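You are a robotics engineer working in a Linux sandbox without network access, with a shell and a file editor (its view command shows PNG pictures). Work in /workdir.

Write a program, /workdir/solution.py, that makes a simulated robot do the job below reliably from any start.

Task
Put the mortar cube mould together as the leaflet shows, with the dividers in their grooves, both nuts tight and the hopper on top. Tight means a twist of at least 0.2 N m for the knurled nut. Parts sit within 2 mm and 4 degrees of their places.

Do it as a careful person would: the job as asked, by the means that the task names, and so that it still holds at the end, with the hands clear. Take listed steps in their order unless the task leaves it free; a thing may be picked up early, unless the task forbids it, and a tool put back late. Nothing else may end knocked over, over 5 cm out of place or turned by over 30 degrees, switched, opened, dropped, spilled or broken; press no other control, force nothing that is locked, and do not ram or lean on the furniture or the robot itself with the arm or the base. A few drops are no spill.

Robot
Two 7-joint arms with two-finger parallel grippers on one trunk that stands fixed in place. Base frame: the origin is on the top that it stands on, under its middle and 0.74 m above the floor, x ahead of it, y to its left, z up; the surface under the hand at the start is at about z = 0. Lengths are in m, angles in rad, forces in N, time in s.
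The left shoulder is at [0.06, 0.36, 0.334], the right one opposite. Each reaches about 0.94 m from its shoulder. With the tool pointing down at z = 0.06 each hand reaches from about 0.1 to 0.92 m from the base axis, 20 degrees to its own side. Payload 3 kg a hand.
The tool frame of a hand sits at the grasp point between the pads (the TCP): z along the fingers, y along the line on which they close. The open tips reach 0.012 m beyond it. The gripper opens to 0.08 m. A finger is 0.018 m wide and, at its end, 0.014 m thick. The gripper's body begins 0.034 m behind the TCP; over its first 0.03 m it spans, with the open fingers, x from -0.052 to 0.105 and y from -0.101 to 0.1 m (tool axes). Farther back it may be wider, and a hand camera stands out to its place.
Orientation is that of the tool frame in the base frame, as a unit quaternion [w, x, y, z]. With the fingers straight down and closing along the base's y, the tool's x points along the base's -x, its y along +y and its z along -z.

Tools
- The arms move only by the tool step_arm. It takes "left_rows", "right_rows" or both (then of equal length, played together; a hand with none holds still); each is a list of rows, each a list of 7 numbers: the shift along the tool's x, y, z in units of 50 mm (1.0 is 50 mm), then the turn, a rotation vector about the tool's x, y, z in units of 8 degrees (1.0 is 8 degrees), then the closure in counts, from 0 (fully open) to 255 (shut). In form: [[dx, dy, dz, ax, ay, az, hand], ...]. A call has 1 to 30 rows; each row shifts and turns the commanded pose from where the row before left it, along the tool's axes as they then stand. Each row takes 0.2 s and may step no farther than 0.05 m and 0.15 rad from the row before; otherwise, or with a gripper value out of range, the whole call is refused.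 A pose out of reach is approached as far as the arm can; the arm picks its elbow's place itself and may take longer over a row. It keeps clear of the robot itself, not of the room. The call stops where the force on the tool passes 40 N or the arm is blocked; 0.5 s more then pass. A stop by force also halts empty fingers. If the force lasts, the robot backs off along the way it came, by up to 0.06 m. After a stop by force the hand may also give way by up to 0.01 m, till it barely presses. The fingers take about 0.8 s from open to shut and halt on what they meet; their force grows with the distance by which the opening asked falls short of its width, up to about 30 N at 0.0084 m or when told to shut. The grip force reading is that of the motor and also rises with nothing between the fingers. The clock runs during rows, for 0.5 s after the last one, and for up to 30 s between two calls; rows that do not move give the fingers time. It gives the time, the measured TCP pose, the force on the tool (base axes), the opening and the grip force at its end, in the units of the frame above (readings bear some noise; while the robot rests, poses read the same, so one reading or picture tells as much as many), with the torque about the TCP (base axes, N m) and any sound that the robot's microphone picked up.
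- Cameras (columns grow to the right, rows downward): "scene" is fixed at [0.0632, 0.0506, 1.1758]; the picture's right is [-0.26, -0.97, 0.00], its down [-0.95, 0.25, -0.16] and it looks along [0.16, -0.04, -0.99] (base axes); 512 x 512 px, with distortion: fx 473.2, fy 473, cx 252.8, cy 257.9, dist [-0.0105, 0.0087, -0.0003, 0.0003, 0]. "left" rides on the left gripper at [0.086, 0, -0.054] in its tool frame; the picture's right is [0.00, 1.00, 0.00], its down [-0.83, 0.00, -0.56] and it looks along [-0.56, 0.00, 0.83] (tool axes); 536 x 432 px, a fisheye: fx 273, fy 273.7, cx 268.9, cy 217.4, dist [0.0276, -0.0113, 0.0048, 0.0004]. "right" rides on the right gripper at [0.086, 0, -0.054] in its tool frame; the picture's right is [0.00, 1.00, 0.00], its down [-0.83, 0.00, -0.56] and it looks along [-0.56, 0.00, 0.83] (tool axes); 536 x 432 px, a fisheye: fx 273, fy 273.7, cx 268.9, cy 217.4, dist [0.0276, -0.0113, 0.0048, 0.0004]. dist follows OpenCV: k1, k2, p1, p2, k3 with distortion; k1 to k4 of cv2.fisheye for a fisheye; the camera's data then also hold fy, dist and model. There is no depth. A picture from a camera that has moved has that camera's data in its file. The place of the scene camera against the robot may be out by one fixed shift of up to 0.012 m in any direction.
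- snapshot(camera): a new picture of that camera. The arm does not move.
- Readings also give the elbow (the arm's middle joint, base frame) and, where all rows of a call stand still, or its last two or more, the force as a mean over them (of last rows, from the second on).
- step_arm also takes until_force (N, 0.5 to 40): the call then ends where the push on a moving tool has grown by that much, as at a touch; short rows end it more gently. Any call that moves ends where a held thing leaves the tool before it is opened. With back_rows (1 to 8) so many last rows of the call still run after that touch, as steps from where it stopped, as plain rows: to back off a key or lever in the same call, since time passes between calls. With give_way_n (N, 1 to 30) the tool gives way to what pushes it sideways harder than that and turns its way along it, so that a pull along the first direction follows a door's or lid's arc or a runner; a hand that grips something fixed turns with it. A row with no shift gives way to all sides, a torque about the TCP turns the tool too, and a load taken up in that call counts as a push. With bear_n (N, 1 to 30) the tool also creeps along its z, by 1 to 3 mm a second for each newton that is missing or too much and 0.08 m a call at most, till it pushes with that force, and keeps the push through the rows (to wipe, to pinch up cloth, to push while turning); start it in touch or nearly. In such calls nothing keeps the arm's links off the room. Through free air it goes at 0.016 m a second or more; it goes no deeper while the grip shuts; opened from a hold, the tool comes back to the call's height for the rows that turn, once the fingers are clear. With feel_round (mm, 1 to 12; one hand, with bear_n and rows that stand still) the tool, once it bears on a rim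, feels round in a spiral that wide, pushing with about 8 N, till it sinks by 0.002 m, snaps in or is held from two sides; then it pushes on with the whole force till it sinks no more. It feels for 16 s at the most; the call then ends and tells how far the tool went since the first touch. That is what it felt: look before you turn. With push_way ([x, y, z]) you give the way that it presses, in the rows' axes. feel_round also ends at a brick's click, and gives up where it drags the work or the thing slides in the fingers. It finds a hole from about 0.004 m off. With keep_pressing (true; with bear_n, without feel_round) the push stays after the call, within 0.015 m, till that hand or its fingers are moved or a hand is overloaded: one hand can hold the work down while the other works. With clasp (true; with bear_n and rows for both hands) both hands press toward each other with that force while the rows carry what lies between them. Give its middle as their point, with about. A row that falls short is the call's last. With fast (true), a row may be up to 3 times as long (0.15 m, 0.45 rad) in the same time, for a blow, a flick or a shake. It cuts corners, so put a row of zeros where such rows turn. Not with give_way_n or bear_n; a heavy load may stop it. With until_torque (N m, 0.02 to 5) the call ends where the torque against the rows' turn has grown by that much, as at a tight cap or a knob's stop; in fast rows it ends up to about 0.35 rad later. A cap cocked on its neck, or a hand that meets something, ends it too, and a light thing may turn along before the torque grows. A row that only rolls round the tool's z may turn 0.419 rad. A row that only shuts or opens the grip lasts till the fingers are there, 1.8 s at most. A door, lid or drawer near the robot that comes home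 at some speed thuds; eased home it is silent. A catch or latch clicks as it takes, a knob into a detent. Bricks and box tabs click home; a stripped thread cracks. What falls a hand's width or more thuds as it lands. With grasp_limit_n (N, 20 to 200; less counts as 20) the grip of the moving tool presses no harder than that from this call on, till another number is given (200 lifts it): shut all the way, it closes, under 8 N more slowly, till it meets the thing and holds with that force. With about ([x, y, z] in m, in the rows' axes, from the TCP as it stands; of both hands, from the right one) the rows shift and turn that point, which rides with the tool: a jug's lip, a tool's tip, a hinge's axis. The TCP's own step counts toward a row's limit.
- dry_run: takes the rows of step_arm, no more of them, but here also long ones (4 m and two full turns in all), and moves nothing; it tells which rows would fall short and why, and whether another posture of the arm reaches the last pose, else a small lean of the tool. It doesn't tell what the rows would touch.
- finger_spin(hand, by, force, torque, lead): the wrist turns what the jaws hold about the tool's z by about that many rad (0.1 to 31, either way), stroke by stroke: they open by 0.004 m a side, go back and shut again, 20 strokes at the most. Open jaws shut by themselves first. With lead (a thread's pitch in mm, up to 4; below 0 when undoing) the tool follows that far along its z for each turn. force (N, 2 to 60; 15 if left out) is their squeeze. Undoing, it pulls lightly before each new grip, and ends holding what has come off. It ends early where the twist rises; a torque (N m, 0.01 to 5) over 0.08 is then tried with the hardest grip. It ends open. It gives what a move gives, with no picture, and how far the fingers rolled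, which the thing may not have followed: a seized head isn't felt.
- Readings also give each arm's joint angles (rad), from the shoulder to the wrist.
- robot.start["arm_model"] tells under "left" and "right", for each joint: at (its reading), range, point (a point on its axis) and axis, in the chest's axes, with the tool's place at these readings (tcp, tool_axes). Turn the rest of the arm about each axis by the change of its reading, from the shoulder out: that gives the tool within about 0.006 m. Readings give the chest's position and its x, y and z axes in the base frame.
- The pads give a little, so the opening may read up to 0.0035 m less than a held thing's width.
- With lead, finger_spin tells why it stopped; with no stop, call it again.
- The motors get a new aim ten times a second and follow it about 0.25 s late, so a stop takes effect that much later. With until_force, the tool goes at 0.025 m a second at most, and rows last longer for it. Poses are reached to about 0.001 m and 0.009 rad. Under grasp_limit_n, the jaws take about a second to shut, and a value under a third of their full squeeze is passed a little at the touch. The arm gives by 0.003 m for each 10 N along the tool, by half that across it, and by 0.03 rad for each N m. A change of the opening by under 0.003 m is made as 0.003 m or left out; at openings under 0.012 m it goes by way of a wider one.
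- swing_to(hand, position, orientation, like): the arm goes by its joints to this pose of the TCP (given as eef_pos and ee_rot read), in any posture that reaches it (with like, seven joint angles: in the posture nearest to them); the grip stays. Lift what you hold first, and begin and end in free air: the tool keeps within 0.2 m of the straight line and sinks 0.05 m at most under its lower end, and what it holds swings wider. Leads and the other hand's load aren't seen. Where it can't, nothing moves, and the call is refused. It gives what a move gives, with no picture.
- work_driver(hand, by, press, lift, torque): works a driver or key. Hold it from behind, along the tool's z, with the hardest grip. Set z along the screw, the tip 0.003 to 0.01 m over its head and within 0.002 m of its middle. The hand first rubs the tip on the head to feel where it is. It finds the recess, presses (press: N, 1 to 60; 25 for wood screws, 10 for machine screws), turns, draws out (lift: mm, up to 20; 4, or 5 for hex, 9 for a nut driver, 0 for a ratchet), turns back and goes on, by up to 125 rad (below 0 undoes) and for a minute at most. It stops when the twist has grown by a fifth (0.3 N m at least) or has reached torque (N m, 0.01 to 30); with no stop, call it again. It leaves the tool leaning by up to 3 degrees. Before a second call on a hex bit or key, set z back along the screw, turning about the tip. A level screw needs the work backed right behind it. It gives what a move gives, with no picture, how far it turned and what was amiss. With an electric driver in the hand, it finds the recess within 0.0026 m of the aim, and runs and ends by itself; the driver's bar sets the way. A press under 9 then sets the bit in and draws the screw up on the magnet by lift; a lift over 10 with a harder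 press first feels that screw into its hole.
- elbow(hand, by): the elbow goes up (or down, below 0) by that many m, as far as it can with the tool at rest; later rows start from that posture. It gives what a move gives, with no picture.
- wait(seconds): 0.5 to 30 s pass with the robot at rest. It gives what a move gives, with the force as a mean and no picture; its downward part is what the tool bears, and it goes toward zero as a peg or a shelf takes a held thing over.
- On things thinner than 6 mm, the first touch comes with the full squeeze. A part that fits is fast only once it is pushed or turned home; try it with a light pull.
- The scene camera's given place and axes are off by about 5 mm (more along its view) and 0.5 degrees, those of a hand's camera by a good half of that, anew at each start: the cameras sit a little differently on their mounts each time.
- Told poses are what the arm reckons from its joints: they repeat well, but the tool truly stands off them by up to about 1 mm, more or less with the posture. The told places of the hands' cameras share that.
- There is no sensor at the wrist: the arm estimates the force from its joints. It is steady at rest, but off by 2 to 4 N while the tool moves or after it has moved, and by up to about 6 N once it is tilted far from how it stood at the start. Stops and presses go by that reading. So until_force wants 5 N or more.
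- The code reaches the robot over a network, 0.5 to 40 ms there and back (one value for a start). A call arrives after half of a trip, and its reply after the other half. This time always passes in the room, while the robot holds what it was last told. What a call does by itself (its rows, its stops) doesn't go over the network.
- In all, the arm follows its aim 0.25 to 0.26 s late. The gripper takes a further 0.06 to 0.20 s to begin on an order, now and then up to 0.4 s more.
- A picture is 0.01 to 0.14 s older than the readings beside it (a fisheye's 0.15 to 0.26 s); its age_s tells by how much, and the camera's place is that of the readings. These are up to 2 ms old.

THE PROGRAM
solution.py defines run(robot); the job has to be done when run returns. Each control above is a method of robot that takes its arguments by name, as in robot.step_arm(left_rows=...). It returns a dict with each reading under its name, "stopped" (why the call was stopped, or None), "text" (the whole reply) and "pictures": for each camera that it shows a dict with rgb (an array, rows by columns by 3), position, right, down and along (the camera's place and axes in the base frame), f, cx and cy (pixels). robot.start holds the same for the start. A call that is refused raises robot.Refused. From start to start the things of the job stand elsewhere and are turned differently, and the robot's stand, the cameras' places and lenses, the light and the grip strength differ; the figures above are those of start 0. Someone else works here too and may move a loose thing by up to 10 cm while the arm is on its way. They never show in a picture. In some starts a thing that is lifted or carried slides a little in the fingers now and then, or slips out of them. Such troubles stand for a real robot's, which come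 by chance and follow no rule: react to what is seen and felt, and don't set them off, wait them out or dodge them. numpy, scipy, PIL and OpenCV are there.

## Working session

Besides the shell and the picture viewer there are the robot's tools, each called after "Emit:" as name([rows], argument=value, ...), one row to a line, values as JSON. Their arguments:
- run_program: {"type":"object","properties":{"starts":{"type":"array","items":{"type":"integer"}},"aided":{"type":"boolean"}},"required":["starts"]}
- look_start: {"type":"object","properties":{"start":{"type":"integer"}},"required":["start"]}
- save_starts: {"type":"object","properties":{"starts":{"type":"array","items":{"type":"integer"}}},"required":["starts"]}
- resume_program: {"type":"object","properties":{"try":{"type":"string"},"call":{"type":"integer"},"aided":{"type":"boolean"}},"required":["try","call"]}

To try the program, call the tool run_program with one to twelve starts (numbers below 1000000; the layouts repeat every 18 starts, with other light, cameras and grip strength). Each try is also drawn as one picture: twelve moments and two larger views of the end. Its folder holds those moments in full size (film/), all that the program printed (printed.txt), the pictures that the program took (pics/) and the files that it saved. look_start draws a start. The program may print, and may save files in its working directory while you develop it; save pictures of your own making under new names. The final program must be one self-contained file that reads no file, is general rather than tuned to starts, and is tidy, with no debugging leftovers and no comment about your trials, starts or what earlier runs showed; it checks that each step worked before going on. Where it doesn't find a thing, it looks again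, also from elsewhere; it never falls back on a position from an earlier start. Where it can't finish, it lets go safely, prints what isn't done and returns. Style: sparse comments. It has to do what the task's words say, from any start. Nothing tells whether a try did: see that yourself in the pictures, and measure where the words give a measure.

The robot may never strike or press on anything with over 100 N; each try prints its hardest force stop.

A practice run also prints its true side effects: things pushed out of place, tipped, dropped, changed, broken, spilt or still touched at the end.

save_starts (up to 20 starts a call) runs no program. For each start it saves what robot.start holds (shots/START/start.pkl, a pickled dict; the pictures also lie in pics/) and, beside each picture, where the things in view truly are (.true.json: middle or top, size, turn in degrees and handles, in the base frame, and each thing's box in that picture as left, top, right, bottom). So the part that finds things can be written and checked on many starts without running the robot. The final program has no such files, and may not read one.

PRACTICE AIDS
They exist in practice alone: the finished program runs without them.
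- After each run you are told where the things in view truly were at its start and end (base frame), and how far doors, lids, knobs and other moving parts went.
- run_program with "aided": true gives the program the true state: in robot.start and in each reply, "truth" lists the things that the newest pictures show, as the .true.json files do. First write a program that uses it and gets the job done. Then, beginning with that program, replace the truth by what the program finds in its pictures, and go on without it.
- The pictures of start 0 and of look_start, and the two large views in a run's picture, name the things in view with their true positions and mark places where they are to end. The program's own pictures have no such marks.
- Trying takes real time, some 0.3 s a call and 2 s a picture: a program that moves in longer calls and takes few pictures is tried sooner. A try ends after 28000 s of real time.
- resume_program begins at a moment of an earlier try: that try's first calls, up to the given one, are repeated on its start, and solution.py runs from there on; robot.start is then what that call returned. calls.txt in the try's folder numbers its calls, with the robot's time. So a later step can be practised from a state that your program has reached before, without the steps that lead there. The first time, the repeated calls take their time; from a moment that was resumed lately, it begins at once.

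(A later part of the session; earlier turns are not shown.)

```bash
cd /workdir && cat src/d_arm.py src/e_robot.py
```

```text
# ---------------------------------------------------------------- arm kinematics and clearance

UPPER_ARM = np.array([0.0825, 0, 0.316])
FOREARM = np.array([-0.0825, 0, 0.384])
WRIST = np.array([-0.088, 0, 0.207])
# Balls round the links of the right arm, stretched upright: link, place from its joint, radius.
LINK_BALLS = np.array([
    (0, 0.003, 0.006, -0.283, 0.078), (0, -0.085, 0, -0.275, 0.075), (0, 0.005, 0.005, -0.22, 0.073),
    (1, 0, 0, -0.17, 0.058), (1, 0, 0, -0.12, 0.058), (1, 0, -0.03, -0.06, 0.056), (1, -0.008, -0.075, -0.006, 0.06),
    (2, 0, 0, 0, 0.06), (2, -0.006, 0.07, 0.008, 0.059), (2, 0, 0.03, 0.06, 0.058), (2, 0, 0, 0.12, 0.058),
    (3, 0, 0, 0.18, 0.058), (3, 0.01, 0.01, 0.24, 0.058), (3, 0.08, 0.055, 0.316, 0.057),
    (4, 0, -0.055, 0, 0.057), (4, 0, 0, 0, 0.057), (4, -0.07, -0.01, 0.07, 0.06),
    (5, 0, 0, -0.24, 0.058), (5, 0, 0.04, -0.18, 0.052), (5, 0, 0.08, -0.13, 0.04), (5, 0, 0.086, -0.07, 0.038),
    (5, 0, 0.072, 0, 0.058),
    (6, 0, 0, 0, 0.052), (6, -0.088, -0.003, -0.035, 0.048), (6, -0.088, 0, 0.02, 0.048), (6, -0.088, 0, 0.07, 0.048),
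    (7, 0, -0.07, -0.06, 0.042), (7, 0, 0, -0.065, 0.052), (7, 0, 0.07, -0.06, 0.042), (7, 0.085, 0, -0.055, 0.03),
    (7, 0, -0.06, -0.12, 0.03), (7, 0, -0.04, -0.01, 0.025), (7, 0, 0.04, -0.01, 0.025)])
LINK = LINK_BALLS[:, 0].astype(int)


def turns(axis, a):
    c, s = np.cos(a), np.sin(a)
    R = np.zeros(np.shape(a) + (3, 3))
    i, j = (axis + 1) % 3, (axis + 2) % 3
    R[..., axis, axis], R[..., i, i], R[..., j, j], R[..., j, i], R[..., i, j] = 1, c, c, s, -s
    return R


class Chain:
    """Kinematics of one arm; the left one is the mirror image of the right."""

    def __init__(self, model, chest):
        self.shoulder = np.array(model["point"][0]) + chest
        self.mirror = np.array([1, -1 if self.shoulder[1] > 0 else 1, 1])
        self.low, self.high = np.array(model["range"]).T

    def links(self, q):
        """Origins (n, 8, 3) and axes (n, 8, 3, 3) of the pedestal and the links; the last is the tool."""
        q = np.atleast_2d(q)
        R = [np.broadcast_to(np.eye(3), (len(q), 3, 3))]
        for k in range(7):
            R.append(R[-1] @ turns(1 if k % 2 else 2, q[:, k]))
        elbow = R[3] @ UPPER_ARM
        wrist = elbow + R[4] @ FOREARM
        origins = np.stack([0 * elbow] * 4 + [elbow, wrist, wrist, wrist + R[6] @ WRIST], 1)
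        return origins * self.mirror + self.shoulder, np.stack(R, 1) * np.outer(self.mirror, self.mirror)

    def tools(self, q):
        p, R = self.links(q)
        T = np.tile(np.eye(4), (len(p), 1, 1))
        T[:, :3, 3], T[:, :3, :3] = p[:, 7], R[:, 7]
        return T

    def balls(self, q):
        p, R = self.links(q)
        centres = p[:, LINK] + np.einsum("nkij,kj->nki", R[:, LINK], LINK_BALLS[:, 1:4] * self.mirror)
        return np.concatenate([centres, np.broadcast_to(LINK_BALLS[:, 4:], centres.shape[:2] + (1,))], 2)

    def slack(self, q):
        return np.minimum(q - self.low, self.high - q)

    def postures(self, T):
        """Postures that reach a tool pose, spread over the arm's freedom."""
        q7 = np.tile(np.arange(self.low[6], self.high[6], 0.03), 2)
        R6 = (T[:3, :3] * np.outer(self.mirror, self.mirror)) @ turns(2, -q7)
        wrist = (T[:3, 3] - self.shoulder) * self.mirror - R6 @ WRIST
        a, b = np.linalg.norm(UPPER_ARM), np.linalg.norm(FOREARM)
        with np.errstate(invalid="ignore"):
            q4 = (np.arccos(((wrist ** 2).sum(1) - a * a - b * b) / (2 * a * b))
                  + np.arcsin(UPPER_ARM[0] / a) - np.arcsin(FOREARM[0] / b))
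            v4 = turns(1, -q4) @ UPPER_ARM + FOREARM
            v6 = np.einsum("nji,nj->ni", R6, wrist)
            q5 = np.arcsin(-v6[:, 1] / v4[:, 0])
        q5[len(q5) // 2:] = wrap(np.pi - q5[len(q5) // 2:])
        q6 = wrap(np.arctan2(v4[:, 0] * np.cos(q5), v4[:, 2]) - np.arctan2(v6[:, 0], v6[:, 2]) - 1.3) + 1.3
        R3 = R6 @ turns(1, -q6) @ turns(2, -q5) @ turns(1, -q4)
        q1, q3 = np.arctan2(R3[:, 1, 2], R3[:, 0, 2]), np.arctan2(R3[:, 2, 1], -R3[:, 2, 0])
        q2 = np.arccos(np.clip(R3[:, 2, 2], -1, 1))
        q = np.r_[np.c_[q1, q2, q3, q4, q5, q6, q7], np.c_[wrap(q1 + np.pi), -q2, wrap(q3 + np.pi), q4, q5, q6, q7]]
        return q[(self.slack(q) > 0.02).all(1)]

    def follow(self, q, T, pull=None):
        """Takes postures to a nearby tool pose by the least motion; also tells which of them arrive."""
        q = np.array(q, float, ndmin=2)
        for step in range(14):
            p, R = self.links(q)
            axes = np.stack([R[:, k + 1, :, 1 if k % 2 else 2] * (1 if k % 2 else self.mirror[1]) for k in range(7)], 1)
            pivots = np.concatenate([p[:, 1:7], p[:, 7:]], 1)
            J = np.concatenate([np.cross(axes, p[:, 7:] - pivots), 0.3 * axes], 2).transpose(0, 2, 1)
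            turn = Rotation.from_matrix(T[:3, :3] @ R[:, 7].transpose(0, 2, 1)).as_rotvec()
            miss = np.c_[T[:3, 3] - p[:, 7], 0.3 * turn]
            size = np.linalg.norm(miss, axis=1)
            if size.max() < 2e-4 and (pull is None or step > 6):
                break
            miss *= np.minimum(1, 0.04 / (size + 1e-9))[:, None]
            drift = 0 * q if pull is None or step > 6 else np.clip(0.5 * (pull - q), -0.25, 0.25)
            miss -= np.einsum("nij,nj->ni", J, drift)
            gain = np.linalg.solve(J @ J.transpose(0, 2, 1) + 1e-5 * np.eye(6), miss[..., None])
            q = np.clip(q + drift + (J.transpose(0, 2, 1) @ gain)[..., 0], self.low, self.high)
        return q, size < 5e-4


class Obstacles:
    """Turned boxes, each with the room that has to be left round it."""

    def __init__(self):
        self.centres, self.axes = np.zeros((0, 3)), np.zeros((0, 3, 3))
        self.halves, self.margins = np.zeros((0, 3)), np.zeros(0)

    def add(self, boxes, T, margin):
        self.centres = np.r_[self.centres, apply(T, boxes.mean(1))]
        self.axes = np.r_[self.axes, np.tile(T[:3, :3], (len(boxes), 1, 1))]
        self.halves = np.r_[self.halves, (boxes[:, 1] - boxes[:, 0]) / 2]
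        self.margins = np.r_[self.margins, np.full(len(boxes), margin)]

    def to_balls(self, balls):
        """The gap left by each row of balls."""
        local = np.einsum("nkmi,mij->nkmj", balls[:, :, None, :3] - self.centres, self.axes, optimize=True)
        gap = np.linalg.norm(np.maximum(np.abs(local) - self.halves, 0), axis=3)
        return (gap - balls[:, :, 3:] - self.margins).min((1, 2), initial=1.0)

    def to_boxes(self, boxes, poses):
        """The gap left by the boxes at each of the poses, by separating axes."""
        R = poses[:, :3, :3]
        mid, half = boxes.mean(1), (boxes[:, 1] - boxes[:, 0]) / 2
        offset = self.centres - (np.einsum("nij,kj->nki", R, mid) + poses[:, None, :3, 3])[:, :, None]
        span = (np.einsum("nij,kj->nki", np.abs(R), half)[:, :, None]
                + np.einsum("mij,mj->mi", np.abs(self.axes), self.halves))
        n, k, m = np.nonzero((np.abs(offset) - span).max(3) < 0.05)
        t = np.einsum("pi,pij->pj", offset[n, k, m], R[n])
        B = np.einsum("pia,pij->paj", self.axes[m], R[n])
        A = np.broadcast_to(np.eye(3), B.shape)
        L = np.concatenate([A, B, np.cross(A[:, :, None], B[:, None]).reshape(-1, 9, 3)], 1)
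        size = np.linalg.norm(L, axis=2)
        gap = (np.abs(np.einsum("pli,pi->pl", L, t)) - np.einsum("pli,pi->pl", np.abs(L), half[k])
               - np.einsum("pla,pa->pl", np.abs(np.einsum("pli,pai->pla", L, B)), self.halves[m]))
        gap = np.where(size > 1e-3, gap / np.maximum(size, 1e-3), -1).max(1, initial=-1) - self.margins[m]
        least = np.full(len(poses), 0.04)
        np.minimum.at(least, n, gap)
        return least


def ball_gaps(a, b):
    return (np.linalg.norm(a[:, :, None, :3] - b[:, None, :, :3], axis=3) - a[:, :, None, 3] - b[:, None, :, 3]).min((1, 2))


def boxes_to_balls(boxes, poses, balls):
    local = np.einsum("nki,nij->nkj", balls[..., :3] - poses[:, None, :3, 3], poses[:, :3, :3])[:, :, None]
    gap = np.linalg.norm(np.maximum(np.maximum(boxes[:, 0] - local, local - boxes[:, 1]), 0), axis=3)
    return (gap - balls[..., 3:]).min((1, 2))


# ---------------------------------------------------------------- moving an arm

PARK = np.array([-0.6, -0.6, 0, 1.9, 0, 1.84, -0.6])
READY = np.array([0.4, -0.3, 0, 2.3, 0, 1.15, -0.8])
JOINT_WEIGHTS = np.array([1, 1.5, 1, 1.2, 0.6, 0.6, 0.3])
SELF_MARGIN, SWING_MARGIN = 0.023, 0.018
OPEN = 0.08
ROW_UNITS = np.array([0.05] * 3 + [8 * DEG] * 3)


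class Trouble(Exception):
    """A step did not work out."""


class Blocked(Trouble):
    """An arm cannot go where it was to go."""


class Slid(Trouble):
    """A held thing no longer lies in the fingers as it was planned."""


class Missing(Trouble):
    """A thing is not where it was."""

    def __init__(self, thing, why="is not where it was"):
        super().__init__(f"the {thing.kind} {why}")
        thing.lost = True


class Room:
    """What one arm has to keep clear of."""

    def __init__(self, arm, things, floor=0.0, other_q=None):
        self.arm, self.floor = arm, floor
        other = arm.other
        self.other = other.chain.balls(other.q if other_q is None else other_q)
        self.tall, self.all = Obstacles(), Obstacles()
        leaflet = next((t for t in things if t.kind == "leaflet"), None)
        used = np.array([t.xy for t in things if not t.hand] + [arm.pose[:2, 3]])
        borders = [(side * np.pi / 2, max(0.76, (side * used[:, 1]).max() + 0.2)) for side in (1, -1)]
        if leaflet:
            borders.append((yaw_of(leaflet.pose), leaflet.xy @ leaflet.pose[:2, 0] + 0.2))
        else:
            borders += [(a, max(0.68, (used @ (np.cos(a), np.sin(a))).max() + 0.15)) for a in (0.27, -0.27)]
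        for group in (self.tall, self.all):
            group.add(MAST, np.eye(4), 0.004)
            for yaw, distance in borders:
                group.add(ROOM_WALL, flat(0, 0, 0, yaw) @ frame((distance, 0, 0)), 0.0)
            if leaflet:
                group.add(LEAFLET_SHEET, leaflet.pose @ pitched(-SHEET_LEAN), 0.007)
                group.add(LEAFLET_STAND, leaflet.pose, 0.007)
        for one in (arm, other):
            self.all.add(PEDESTAL, flat(*one.chain.shoulder[:2]), 0.003)
        for thing in things:
            if thing.kind != "leaflet" and not thing.hand:
                self.all.add(thing.shape.bounds(), thing.pose, 0.0015)

    def hand_gap(self, tools, opening):
        boxes = hand_boxes(opening)
        low = lowest(boxes, tools) - self.floor
        return np.minimum(self.all.to_boxes(boxes, tools), low + 0.03 * (low > 0))

    def load_gap(self, tools, load):
        kind, grip = load
        return self.all.to_boxes(SHAPES[kind].bounds(), tools @ grip)

    def arm_gap(self, q, load=None):
        chain = self.arm.chain
        balls, tools = chain.balls(q), chain.tools(q)
        trunk = np.concatenate([balls[:, LINK <= 3], np.repeat(self.other, len(balls), 0)], 1)
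        links = balls[:, (LINK >= 3) & (LINK <= 6)]
        height = (links[..., 2] - links[..., 3]).min(1) - self.floor
        gaps = [self.tall.to_balls(links), height - 0.02,
                ball_gaps(balls[:, (LINK >= 2) & (LINK <= 6)], self.other) - SELF_MARGIN,
                ball_gaps(links[:, -6:], balls[:, LINK <= 2]) - SELF_MARGIN,
                boxes_to_balls(HAND, tools, trunk) - SELF_MARGIN]
        if height.min() < 0.11:
            gaps[0][height < 0.11] = self.all.to_balls(links[height < 0.11]) - 0.004
        if load:
            gaps.append(boxes_to_balls(SHAPES[load[0]].bounds(), tools @ load[1], trunk))
        return np.min(gaps, 0)

    def swing_gap(self, q, opening, load):
        """The least gap of postures on the way: the hand points downward and stays over all that could be moved."""
        tools = self.arm.chain.tools(q)
        gaps = [self.arm_gap(q, load), self.hand_gap(tools, opening), 0.1 * (-0.2 - tools[:, 2, 2]),
                tools[:, 2, 3] - 0.08, 0.5 * self.arm.chain.slack(q).min(1)]
        if load:
            gaps += [self.load_gap(tools, load), lowest(SHAPES[load[0]].bounds(), tools @ load[1]) - 0.05]
        return np.min(gaps, 0)

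    def strain(self, q, load=None):
        """How awkward postures are; infinite where they are not allowed."""
        slack, gap = self.arm.chain.slack(q), self.arm_gap(q, load)
        cost = (8 * (np.maximum(0.3 - slack, 0) ** 2).sum(1) + 0.12 * q[:, 2] ** 2 + 0.25 * q[:, 4] ** 2
                + 3 * np.maximum(1.0 - q[:, 3], 0) ** 2 + 60 * np.maximum(0.018 - gap, 0))
        return np.where((slack.min(1) > 0.03) & (gap > 0), cost, np.inf)

    def posture(self, path, load=None, near=None):
        """The best posture at the last of the tool poses from which straight moves pass all: (cost, posture)."""
        chain = self.arm.chain
        q = chain.postures(path[0])
        if not len(q):
            return np.inf, None
        cost = self.strain(q, load)
        order = np.argsort(cost)[:np.isfinite(cost).sum()]
        order = np.r_[order[:12:2], order[12::max(1, len(order) // 14)]]
        q, cost = q[order], cost[order]
        for A, B in zip(path, path[1:]):
            d, a = apart(A, B)
            n = int(max(d / 0.035, a / 0.15)) + 1
            for k in range(n):
                if len(q):
                    q, ok = chain.follow(q, between(A, B, (k + 1) / n))
                    cost = np.where(ok, np.maximum(cost, self.strain(q, load)), np.inf)
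                    q, cost = q[np.isfinite(cost)], cost[np.isfinite(cost)]
        if not len(q):
            return np.inf, None
        total = cost + (0 if near is None else 0.1 * np.abs(q - near).max(1))
        return cost[np.argmin(total)], q[np.argmin(total)]


class Route:
    """A way by the joints between two postures, grown as two trees; the room left tapers off toward the ends."""

    def __init__(self, room, ends, opening, load):
        self.room, self.chain, self.opening, self.load = room, room.arm.chain, opening, load
        self.ends = np.array(ends)
        self.spots = self.chain.tools(self.ends)[:, :3, 3]
        self.leeway = np.minimum(room.swing_gap(self.ends, opening, load), 0.004) - 0.003

    def farthest(self, a, b):
        q = np.linspace(a, b, int(np.abs(b - a).max() / 0.04) + 2)
        away = (np.linalg.norm(self.chain.tools(q)[:, None, :3, 3] - self.spots, axis=2)
                + 0.03 * np.abs(q[:, None] - self.ends).max(2))
        need = np.minimum(SWING_MARGIN, (self.leeway + 0.1 * away).min(1))
        for k in range(0, len(q), 20):
            tight = np.flatnonzero(self.room.swing_gap(q[k:k + 20], self.opening, self.load) < need[k:k + 20])
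            if len(tight):
                return q[max(k + tight[0] - 2, 0)]
        return b

    def joins(self, a, b):
        return self.farthest(a, b) is b

    def climb(self, q):
        way, T = [q], self.chain.tools(q)[0]
        for z in np.arange(T[2, 3] + 0.06, 0.33, 0.06):
            higher, ok = self.chain.follow(way[-1], frame((*T[:2, 3], z), T[:3, :3]))
            if not (ok[0] and self.joins(way[-1], higher[0])):
                break
            way.append(higher[0])
        return way

    def grow(self, tree, target):
        """A tree is a list of ways from its root; returns the way that now leads nearest to the target."""
        way = tree[np.argmin(np.linalg.norm((np.array([w[-1] for w in tree]) - target) * JOINT_WEIGHTS, axis=1))]
        end = self.farthest(way[-1], target)
        if end is not target and np.abs(end - way[-1]).max() < 0.05:
            return way
        tree += [way + [(way[-1] + end) / 2], way + [end]]
        return tree[-1]

    def shortened(self, way):
        short, i = [way[0]], 0
        while i < len(way) - 1:
            i = next(j for j in range(len(way) - 1, i, -1) if j == i + 1 or self.joins(way[i], way[j]))
            short.append(way[i])
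        return short

    def find(self):
        a, b = self.ends
        if self.joins(a, b):
            return [b]
        climbs = self.climb(a), self.climb(b)
        trees = [[way[:k + 1] for k in range(len(way))] for way in climbs]
        random = np.random.default_rng(0)
        for k in range(900):
            ends = climbs[0][-1], climbs[1][-1]
            centre = (ends[k % 2], a + random.random() * (b - a), (*READY[:6], (a[6] + b[6]) / 2))[k % 3]
            target = np.clip(centre + random.normal(size=7) * random.random() * 0.8, self.chain.low, self.chain.high)
            first = self.grow(trees[k % 2], target if k else ends[1])
            second = self.grow(trees[1 - k % 2], first[-1])
            if second[-1] is first[-1]:
                way = self.shortened((first + second[-2::-1])[::-1 if k % 2 else 1])
                halves = [q for u, v in zip(way, way[1:]) for q in np.linspace(u, v, 4)[:-1]] + [b]
                better = self.shortened(halves[::-1])[::-1]
                return (better if len(better) <= len(way) else way)[1:]
        return None


class Arm:
    """One arm with its gripper and camera."""

    def __init__(self, robot, readings, hand):
        self.robot, self.readings, self.hand = robot, readings, hand
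        self.chain = Chain(robot.start["arm_model"][hand], np.array(robot.start["chest position"]))
        self.other = None
        self.trim, self.bench = np.eye(4), np.full(3, 110.0)
        self.aim = self.pose
        self.closure = self.counts(self.opening)
        self.held = None
        self.way_out, self.mishaps = [], []

    @property
    def pose(self):
        w, x, y, z = self.readings[self.hand + "_ee_rot"]
        return frame(self.readings[self.hand + "_eef_pos"], Rotation.from_quat([x, y, z, w]).as_matrix())

    @property
    def q(self):
        return np.array(self.readings[self.hand + "_joint angles"])

    @property
    def opening(self):
        return self.readings[self.hand + "_gripper_width"]

    @property
    def torque(self):
        return np.array(self.readings[self.hand + "_torque"])

    @property
    def load(self):
        return self.held and (self.held.kind, self.held.pose)

    def misgiving(self, tool):
        """A cost for tool poses like those at which something went wrong."""
        return 4.0 * sum(d < 0.012 and a < 0.12 for d, a in (apart(tool, T) for T in self.mishaps))

    @staticmethod
    def counts(opening):
        return int(np.clip(round(255 * (1 - opening / OPEN)), 0, 255))

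    def call(self, name, **arguments):
        try:
            reply = getattr(self.robot, name)(**arguments)
        except self.robot.Refused as refusal:
            raise Blocked(f"the {self.hand} arm refused: {refusal}") from None
        if "t" in reply:
            self.readings.update(reply)
            for arm in (self, self.other):
                if arm.held and (arm.opening < 1.2 * MM or arm is self and "left the tool" in str(reply["stopped"])):
                    arm.aim = arm.pose
                    raise Missing(arm.release(arm.pose @ arm.held.pose, astray=True), "slipped out of the fingers")
        return reply

    def hold(self, thing, grip):
        thing.pose, thing.hand, self.held = grip, self, thing

    def release(self, pose, astray=False):
        thing, self.held = self.held, None
        thing.pose, thing.hand, thing.astray = pose, None, astray
        return thing

    def rows(self, targets, step):
        """Rows of three decimals, each of which makes up for the rounding of those before it."""
        rows, now = [], self.aim
        for start, target in zip((self.aim, *targets), targets):
            d, a = apart(start, target)
            only_roll = np.abs(six(inv(start) @ target)[:5] * (1, 1, 0.1, 1, 1)).max() < 1e-4
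            n = int(max(d / step, a / (0.39 if only_roll else 0.14))) + 1
            for k in range(n):
                row = np.round(six(inv(now) @ between(start, target, (k + 1) / n)) / ROW_UNITS, 3)
                rows.append([*row.tolist(), self.closure])
                now = now @ nudge(row * ROW_UNITS)
        return rows

    def move(self, *targets, step=0.03, **options):
        """Goes straight through the tool poses; returns why it did not arrive, or None."""
        rows = self.rows(targets, step)
        for k in range(0, len(rows), 30):
            stopped = self.call("step_arm", **{self.hand + "_rows": rows[k:k + 30]}, **options)["stopped"]
            if stopped:
                self.aim = self.pose
                return stopped
        d, a = apart(self.pose, targets[-1])
        arrived = d < 0.005 and a < 0.04
        self.aim = targets[-1] if arrived else self.pose
        return None if arrived else "it fell short"

    def approach(self, *targets):
        """Goes gently through poses at which nothing should be touched."""
        stopped = self.move(*targets, until_force=10)
        if not stopped and apart(self.pose, self.aim)[0] > 1.5 * MM:
            self.aim = frame(self.pose[:3, 3], self.aim[:3, :3])
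            stopped = self.move(targets[-1], until_force=10)
        if stopped:
            raise Trouble(f"the {self.hand} hand did not get through: {stopped}")

    def back_out(self):
        way = [T for T in self.way_out if T[2, 3] > self.pose[2, 3] - 0.003]
        self.way_out = []
        if way:
            self.move(frame((*self.aim[:2, 3], way[0][2, 3]), self.aim[:3, :3]), *way[1:])

    def grip(self, opening):
        if self.counts(opening) != self.closure:
            self.closure = self.counts(opening)
            self.call("step_arm", **{self.hand + "_rows": [[0, 0, 0, 0, 0, 0, self.closure]]})

    def swing(self, q):
        """Goes by the joints, in pieces that keep the tool close to the path that was checked."""
        start = self.q
        n = int(np.abs((q - start)[:6]).max() / 1.3) + 1
        for k in range(n):
            like = start + (q - start) * (k + 1) / n
            T = self.chain.tools(like)[0]
            x, y, z, w = Rotation.from_matrix(T[:3, :3]).as_quat()
            reply = self.call("swing_to", hand=self.hand, position=T[:3, 3].tolist(),
                              orientation=[float(v) for v in (w, x, y, z)], like=like.tolist())
            self.aim = self.pose if reply["stopped"] else T
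            if reply["stopped"]:
                raise Trouble(f"the {self.hand} arm was stopped: {reply['stopped']}")

    def travel(self, q, room):
        if np.abs(q - self.q).max() < 0.02:
            return
        way = Route(room, (self.q, q), self.opening, self.load).find()
        if way is None:
            raise Blocked(f"no free way for the {self.hand} arm")
        for posture in way:
            self.swing(posture)

    def look(self):
        self.call("wait", seconds=0.5)
        picture = self.call("snapshot", camera=self.hand)["pictures"][self.hand]
        balls = np.r_[self.chain.balls(self.q)[0, LINK <= 4], self.other.chain.balls(self.other.q)[0]]
        balls[:, 3] += 0.006
        return View(picture, self.trim, self.bench, self.pose, self.opening, balls)
```

```bash
cd /workdir && cat src/f_plan.py
```

```text
# ---------------------------------------------------------------- where and how to take hold

class Grasp:
    """A tool pose in a part's frame. Fingers that close askew turn the part square to them."""

    def __init__(self, cost, width, rest, x, y, tips, yaw, pitch, skew=0):
        a, s = pitch * DEG, skew * DEG
        z = tips + 12 * np.cos(a) + 9 * abs(np.sin(a))
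        self.cost, self.width, self.skew = cost + (pitch / 22) ** 2 + abs(skew) / 8, width * MM, skew
        self.pose, self.held = (inv(rest) @ flat(x * MM, y * MM, z * MM, turn) @ DOWN @ pitched(a)
                                for turn in (yaw * DEG + s, yaw * DEG))
        self.jaws = (width / np.cos(s) + 18 * abs(np.tan(s)) + np.array([21, 11])) * MM


def along(*offsets):
    return [((x / 36) ** 2, x, 0, yaw) for x in {*offsets, *(-x for x in offsets)} for yaw in (0, 180)]


def by_cost(items):
    return sorted(items, key=lambda item: item.cost)


class Part:
    """How a kind of part is gripped and put in, in mm and degrees; mouth is the height at which it first touches.

    Grasps that are not steady enough to fit the part serve to fetch it out to a better place."""

    def __init__(self, kind, width, tips, mouth, places, pitches, more_places=(), twins=(0, 180), skews=(0,)):
        self.kind, self.mouth = kind, mouth * MM
        self.twins = [flat(0, 0, 0, yaw * DEG) for yaw in twins]
        self.grasps = by_cost(Grasp(cost, width, np.eye(4), x, y, tips, yaw, pitch)
                              for (cost, x, y, yaw), pitch in itertools.product(places, pitches))
        self.fetches = by_cost(Grasp(cost, width, np.eye(4), x, y, tips, yaw, pitch, skew) for (cost, x, y, yaw), pitch, skew
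                               in itertools.product([*places, *more_places], (0, 10, -10, 20, -20, 32, -32, 45), skews))

    def righting(self, pose):
        """Grasps for a part that is not upright, each with a way to stand it down that brings it nearer to that."""
        rest, shape = resting(self.kind, pose), SHAPES[self.kind]
        size = np.ptp(apply(rest, shape.extent()[0]), axis=0) / MM
        goals = [(0, 0), (90, 8), (-90, 8)] + [(180, 0)] * (self.kind in REVERSIBLE)
        options = []
        for yaw, pitch in itertools.product((0, 90, 180, 270), (0, 15, -15, 28, -28, 38, -38, 45, -45, 52, 62)):
            length, width = size[[1, 0]] if yaw % 180 else size[:2]
            for offset in {0, *(side * max(length / 2 - inset, 0) for side in (1, -1) for inset in (6, 14, 24))}:
                x, y = (0, offset) if yaw % 180 else (offset, 0)
                for tips in {max(1.5, size[2] - depth) for depth in (12, 20, 30)} if width < 56 else ():
                    grasp = Grasp((offset / 80) ** 2 + tips / 30, width, rest, x, y, tips, yaw, pitch)
                    for turn, cost in goals:
                        goal = resting(self.kind, pitched(turn * DEG))
                        tools = np.array([rest, goal]) @ grasp.pose
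                        gain = cost == 0 or abs(rest[2, 0]) < 0.5
                        if gain and tools[1, 2, 2] < -0.45 and lowest(hand_boxes(grasp.jaws[0]), tools).min() > MM:
                            options.append((grasp.cost + cost + 4 * (1 + tools[1, 2, 2]), grasp, goal))
        return sorted(options, key=lambda option: option[0])


ROUND = range(0, 360, 45)
SKEWS = (0, 25, -25, 45, -45)
PARTS = {part.kind: part for part in (
    Part("middle wall", 14, 22, STUD_TOP - PLATE, along(0, 24, 46), (0, 10, -10, 20, 32), along(64, 84, 98), skews=SKEWS),
    Part("side wall", 14, 20, DOWEL_TOP - PLATE, along(0, 24, 46), (0, 10, -10, 20, 32), along(64, 84, 98), (0,), SKEWS),
    Part("divider", 7.7, 24, WALL_HEIGHT, along(0), (0, 10, -10, 20, -20, 32, 42), along(12)),
    Part("clamp bar", 20, 9.8, STUD_TOP - PLATE - WALL_HEIGHT, along(0, 25), (0, 10, 20, 32), along(42, 58), skews=SKEWS),
    Part("nut", 26.4, 2.5, 11, [(0, 0, 0, yaw) for yaw in ROUND], (0, 20, 32), twins=ROUND),
    Part("hopper", 3, 14, 28, [(0, 0, y, yaw) for y in (48.5, -48.5) for yaw in (0, 180)], (0, 10, 20, -10)))}
HOVER = 0.085
ROUND_NUT = 0.042
NUT_PROUD = 0.006
EXITS = [[(0, 0, HOVER)]] + [[(0, 0, 0.045), (x, y, 0.05), (x, y, HOVER)]
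                             for x, y in ((0.06, 0), (0.045, 0.045), (0.045, -0.045), (0, 0.06), (0, -0.06))]


def seat(x, y, z, yaw=0):
    return flat(x * MM, y * MM, z * MM, yaw * DEG)


TOP = PLATE + WALL_HEIGHT
NUT_SEAT, PITCH, TIGHT = (TOP + 10) * MM, 1 * MM, 0.27
STEPS = [("middle wall", [seat(0, 0, PLATE)]),
         ("side wall", [seat(0, DOWEL_Y, PLATE, 180), seat(0, -DOWEL_Y, PLATE)]),
         ("divider", [seat(x, DOWEL_Y / 2, PLATE, 90) for x in GROOVES]),
         ("divider", [seat(x, -DOWEL_Y / 2, PLATE, 90) for x in GROOVES]),
         ("clamp bar", [seat(x, 0, TOP - 8, 90) for x in (STUD_X, -STUD_X)]),
         ("nut", [seat(x, 0, TOP + 10) for x in (STUD_X, -STUD_X)]),
         ("hopper", [seat(0, 0, TOP - 7)])]


class Reach:
    """How an arm gets to a grasp on a part and away again: the cost, the opening, the way and the posture at its end.

    A part is put down straight from rise above; it is taken up by the first exit that is free."""

    def __init__(self, room, kind, pose, grasp, rise=None):
        self.cost, self.opening, self.way, self.q = np.inf, None, None, None
        self.tool = tool = pose @ (grasp.held if rise else grasp.pose)
        load, openings = (kind, inv(grasp.held)), grasp.width + np.array([21, 11]) * MM if rise else grasp.jaws
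        if not 0.1 < np.linalg.norm(tool[:2, 3] - room.arm.chain.shoulder[:2]) < 0.93:
            return
        if room.hand_gap(tool[None], openings[-1])[0] < 0 or not np.isfinite(room.posture([tool], load)[0]):
            return
        turning = np.array([between(pose @ grasp.held, tool, s) for s in np.linspace(0, 1, 6)])
        if grasp.skew and np.diff(np.minimum(room.load_gap(turning, load), 0.003)).min() < -MM / 2:
            return
        own = Obstacles()
        own.add(SHAPES[kind].bounds(), pose, 0.001)
        for k, way in enumerate([[(0, 0, rise)]] if rise else EXITS):
            path = [tool] + [shifted(tool, step) for step in way]
            tools = np.array([between(A, B, s) for A, B in zip(path, path[1:]) for s in np.linspace(0, 1, 5)])
            carried = room.load_gap(tools, load)
            if not rise and carried.min() < min(carried[0] - MM, 0):
                continue
            gaps = [min(room.hand_gap(tools, jaws).min(), own.to_boxes(HAND, tools).min() + 0.004) for jaws in openings]
            costs = [0.3 * i + 150 * max(0.006 - gap, 0) if gap > 0 else np.inf for i, gap in enumerate(gaps)]
            if np.isfinite(min(costs)):
                strain, self.q = room.posture(path, load, room.arm.q)
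                if self.q is not None:
                    self.cost = min(costs) + strain + (k > 0) + room.arm.misgiving(tool)
                    self.opening, self.way = openings[np.argmin(costs)], way
                    return


class Sweep:
    """How far the open hand has to turn back round a nut, and the stroke that it can then make."""

    def __init__(self, room, tool, q, most=3.9):
        self.room, self.tool, self.q = room, tool, q
        ahead = self.free(-1, most)
        self.back = self.free(1, most - ahead)
        self.stroke = ahead + self.back

    def free(self, way, most):
        q, chain = self.q, self.room.arm.chain
        for angle in np.arange(0.15, most + 0.01, 0.15):
            T, slack = spun(self.tool, way * angle), min(0.3, chain.slack(q).ravel()[6])
            q, ok = chain.follow(q, T)
            stuck = not ok[0] or chain.slack(q)[0, 6] < slack or self.room.strain(q)[0] > 4
            if stuck or self.room.hand_gap(T[None], ROUND_NUT)[0] < 0:
                return angle - 0.15
        return most


class Plan:
    """Which arm takes which thing how, and to which seat or else to which place on the bench."""

    def __init__(self, cost, arm, thing, grasp, pick, put, seat=None, place=None):
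        self.cost, self.arm, self.thing, self.grasp = cost, arm, thing, grasp
        self.pick, self.put, self.seat, self.place = pick, put, seat, place


class Planner:
    """Chooses what to do next for one step of the leaflet."""

    def __init__(self, job, kind, seats):
        self.job, self.kind, self.part = job, kind, PARTS[kind]
        self.seats = [place @ twin for place in seats for twin in self.part.twins]
        loose = [t for t in job.all(kind) if t.seat is None]
        self.loose = [t for t in loose if t.hand] or [t for t in loose if t.astray][:1] or loose
        self.rooms = {(arm, thing): job.room(arm, thing) for arm in job.arms for thing in self.loose}
        self.puts = {}

    def put(self, arm, thing, grasp):
        """The best seat for a grasp, and the reach for it."""
        if (arm, grasp) not in self.puts:
            reaches = [Reach(self.rooms[arm, thing], self.kind, self.job.base.pose @ place, grasp, self.part.mouth + 0.035)
                       for place in self.seats]
            self.puts[arm, grasp] = min(zip(self.seats, reaches), key=lambda pair: pair[1].cost)
        return self.puts[arm, grasp]

    def direct(self, things, pose=None, limit=np.inf):
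        best = None
        for grasp, thing, arm in itertools.product(self.part.grasps, things, self.job.arms):
            if grasp.cost + 0.3 > limit:
                break
            if (arm, grasp) in self.puts and grasp.cost + self.puts[arm, grasp][1].cost > limit:
                continue
            pick = Reach(self.rooms[arm, thing], self.kind, thing.pose if pose is None else pose, grasp)
            if grasp.cost + pick.cost < limit:
                place, put = self.put(arm, thing, grasp)
                if grasp.cost + pick.cost + put.cost < limit:
                    limit = grasp.cost + pick.cost + put.cost
                    best = Plan(limit, arm, thing, grasp, pick, put, seat=place)
        return best

    def places(self, arm, thing, grasp, goal, near):
        """Free places on the bench, roomy and near ones first, where a grasp can stand the thing as goal says."""
        room = self.rooms[arm, thing]
        spots = np.array([flat(x, y, 0, yaw * DEG) for x in np.arange(0.16, 0.6, 0.04)
                          for y in np.arange(-0.64, 0.65, 0.04) for yaw in ROUND])
        tall = np.sort(apply(goal, SHAPES[self.kind].extent()), axis=1) * (1, 1, 3)
        spots = spots[room.all.to_boxes(tall, spots) > 0.022]
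        spots = spots[room.hand_gap(spots @ goal @ grasp.held, grasp.width + 0.02) > 0]
        xy = spots[:, :2, 3]
        cramped = sum(np.maximum(0.3 - np.linalg.norm(xy - (0.04, y), axis=1), 0) for y in (-0.36, 0, 0.36))
        turned = 1 - (spots @ goal @ grasp.held)[:, :3, 1] @ near[:3, 1]
        for place in spots[np.argsort(6 * cramped + np.linalg.norm(xy - near[:2, 3], axis=1) + 0.07 * turned)][:300] @ goal:
            put = Reach(room, self.kind, place, grasp, 0.06)
            if put.cost < 2.5:
                yield place, put

    def fetch(self, limit):
        """A plan that takes a part to a place from where it can be fitted, or that helps to right it."""
        picks = []
        for thing in self.loose:
            options = ([(grasp.cost / 2, grasp, np.eye(4)) for grasp in self.part.fetches] if tilt_of(thing.pose) < 0.7
                       else self.part.righting(thing.pose))
            for (cost, grasp, goal), arm in itertools.product(options, self.job.arms):
                if cost + 3 > limit or picks and cost > min(p[0] for p in picks) + 1:
                    break
                pick = Reach(self.rooms[arm, thing], self.kind, thing.pose, grasp)
                if cost + pick.cost + 3 < limit:
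                    picks.append((cost + pick.cost, arm, thing, grasp, goal, pick))
        for cost, arm, thing, grasp, goal, pick in sorted(picks, key=lambda p: p[0])[:4]:
            for tries, (place, put) in enumerate(itertools.islice(self.places(arm, thing, grasp, goal, pick.tool), 12)):
                if goal[2, 2] < 0.5 or self.direct([thing], place, min(limit - cost, 3 + tries ** 2 / 6)):
                    return Plan(cost, arm, thing, grasp, pick, put, place=place)
        return None

    def onward(self, thing, to_seat):
        """A plan for a thing that is in the hand, as it lies there."""
        arm, grasp = thing.hand, copy.copy(self.part.grasps[0])
        grasp.held, grasp.width = inv(thing.pose), arm.opening
        if to_seat:
            place, put = self.put(arm, thing, grasp)
            if put.cost < 12:
                return Plan(put.cost, arm, thing, grasp, None, put, seat=place)
        for goal in (np.eye(4), resting(self.kind, arm.pose @ thing.pose)):
            for place, put in self.places(arm, thing, grasp, goal, arm.pose) if (goal @ grasp.held)[2, 2] < -0.4 else ():
                return Plan(put.cost, arm, thing, grasp, None, put, place=place)
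        return None

    def best(self):
        if self.loose[0].hand:
            return self.onward(self.loose[0], not self.loose[0].astray)
        plan = self.direct([t for t in self.loose if tilt_of(t.pose) < 0.1])
        if plan and plan.cost < 7:
            return plan
        return self.fetch(plan.cost - 1 if plan else np.inf) or plan
```

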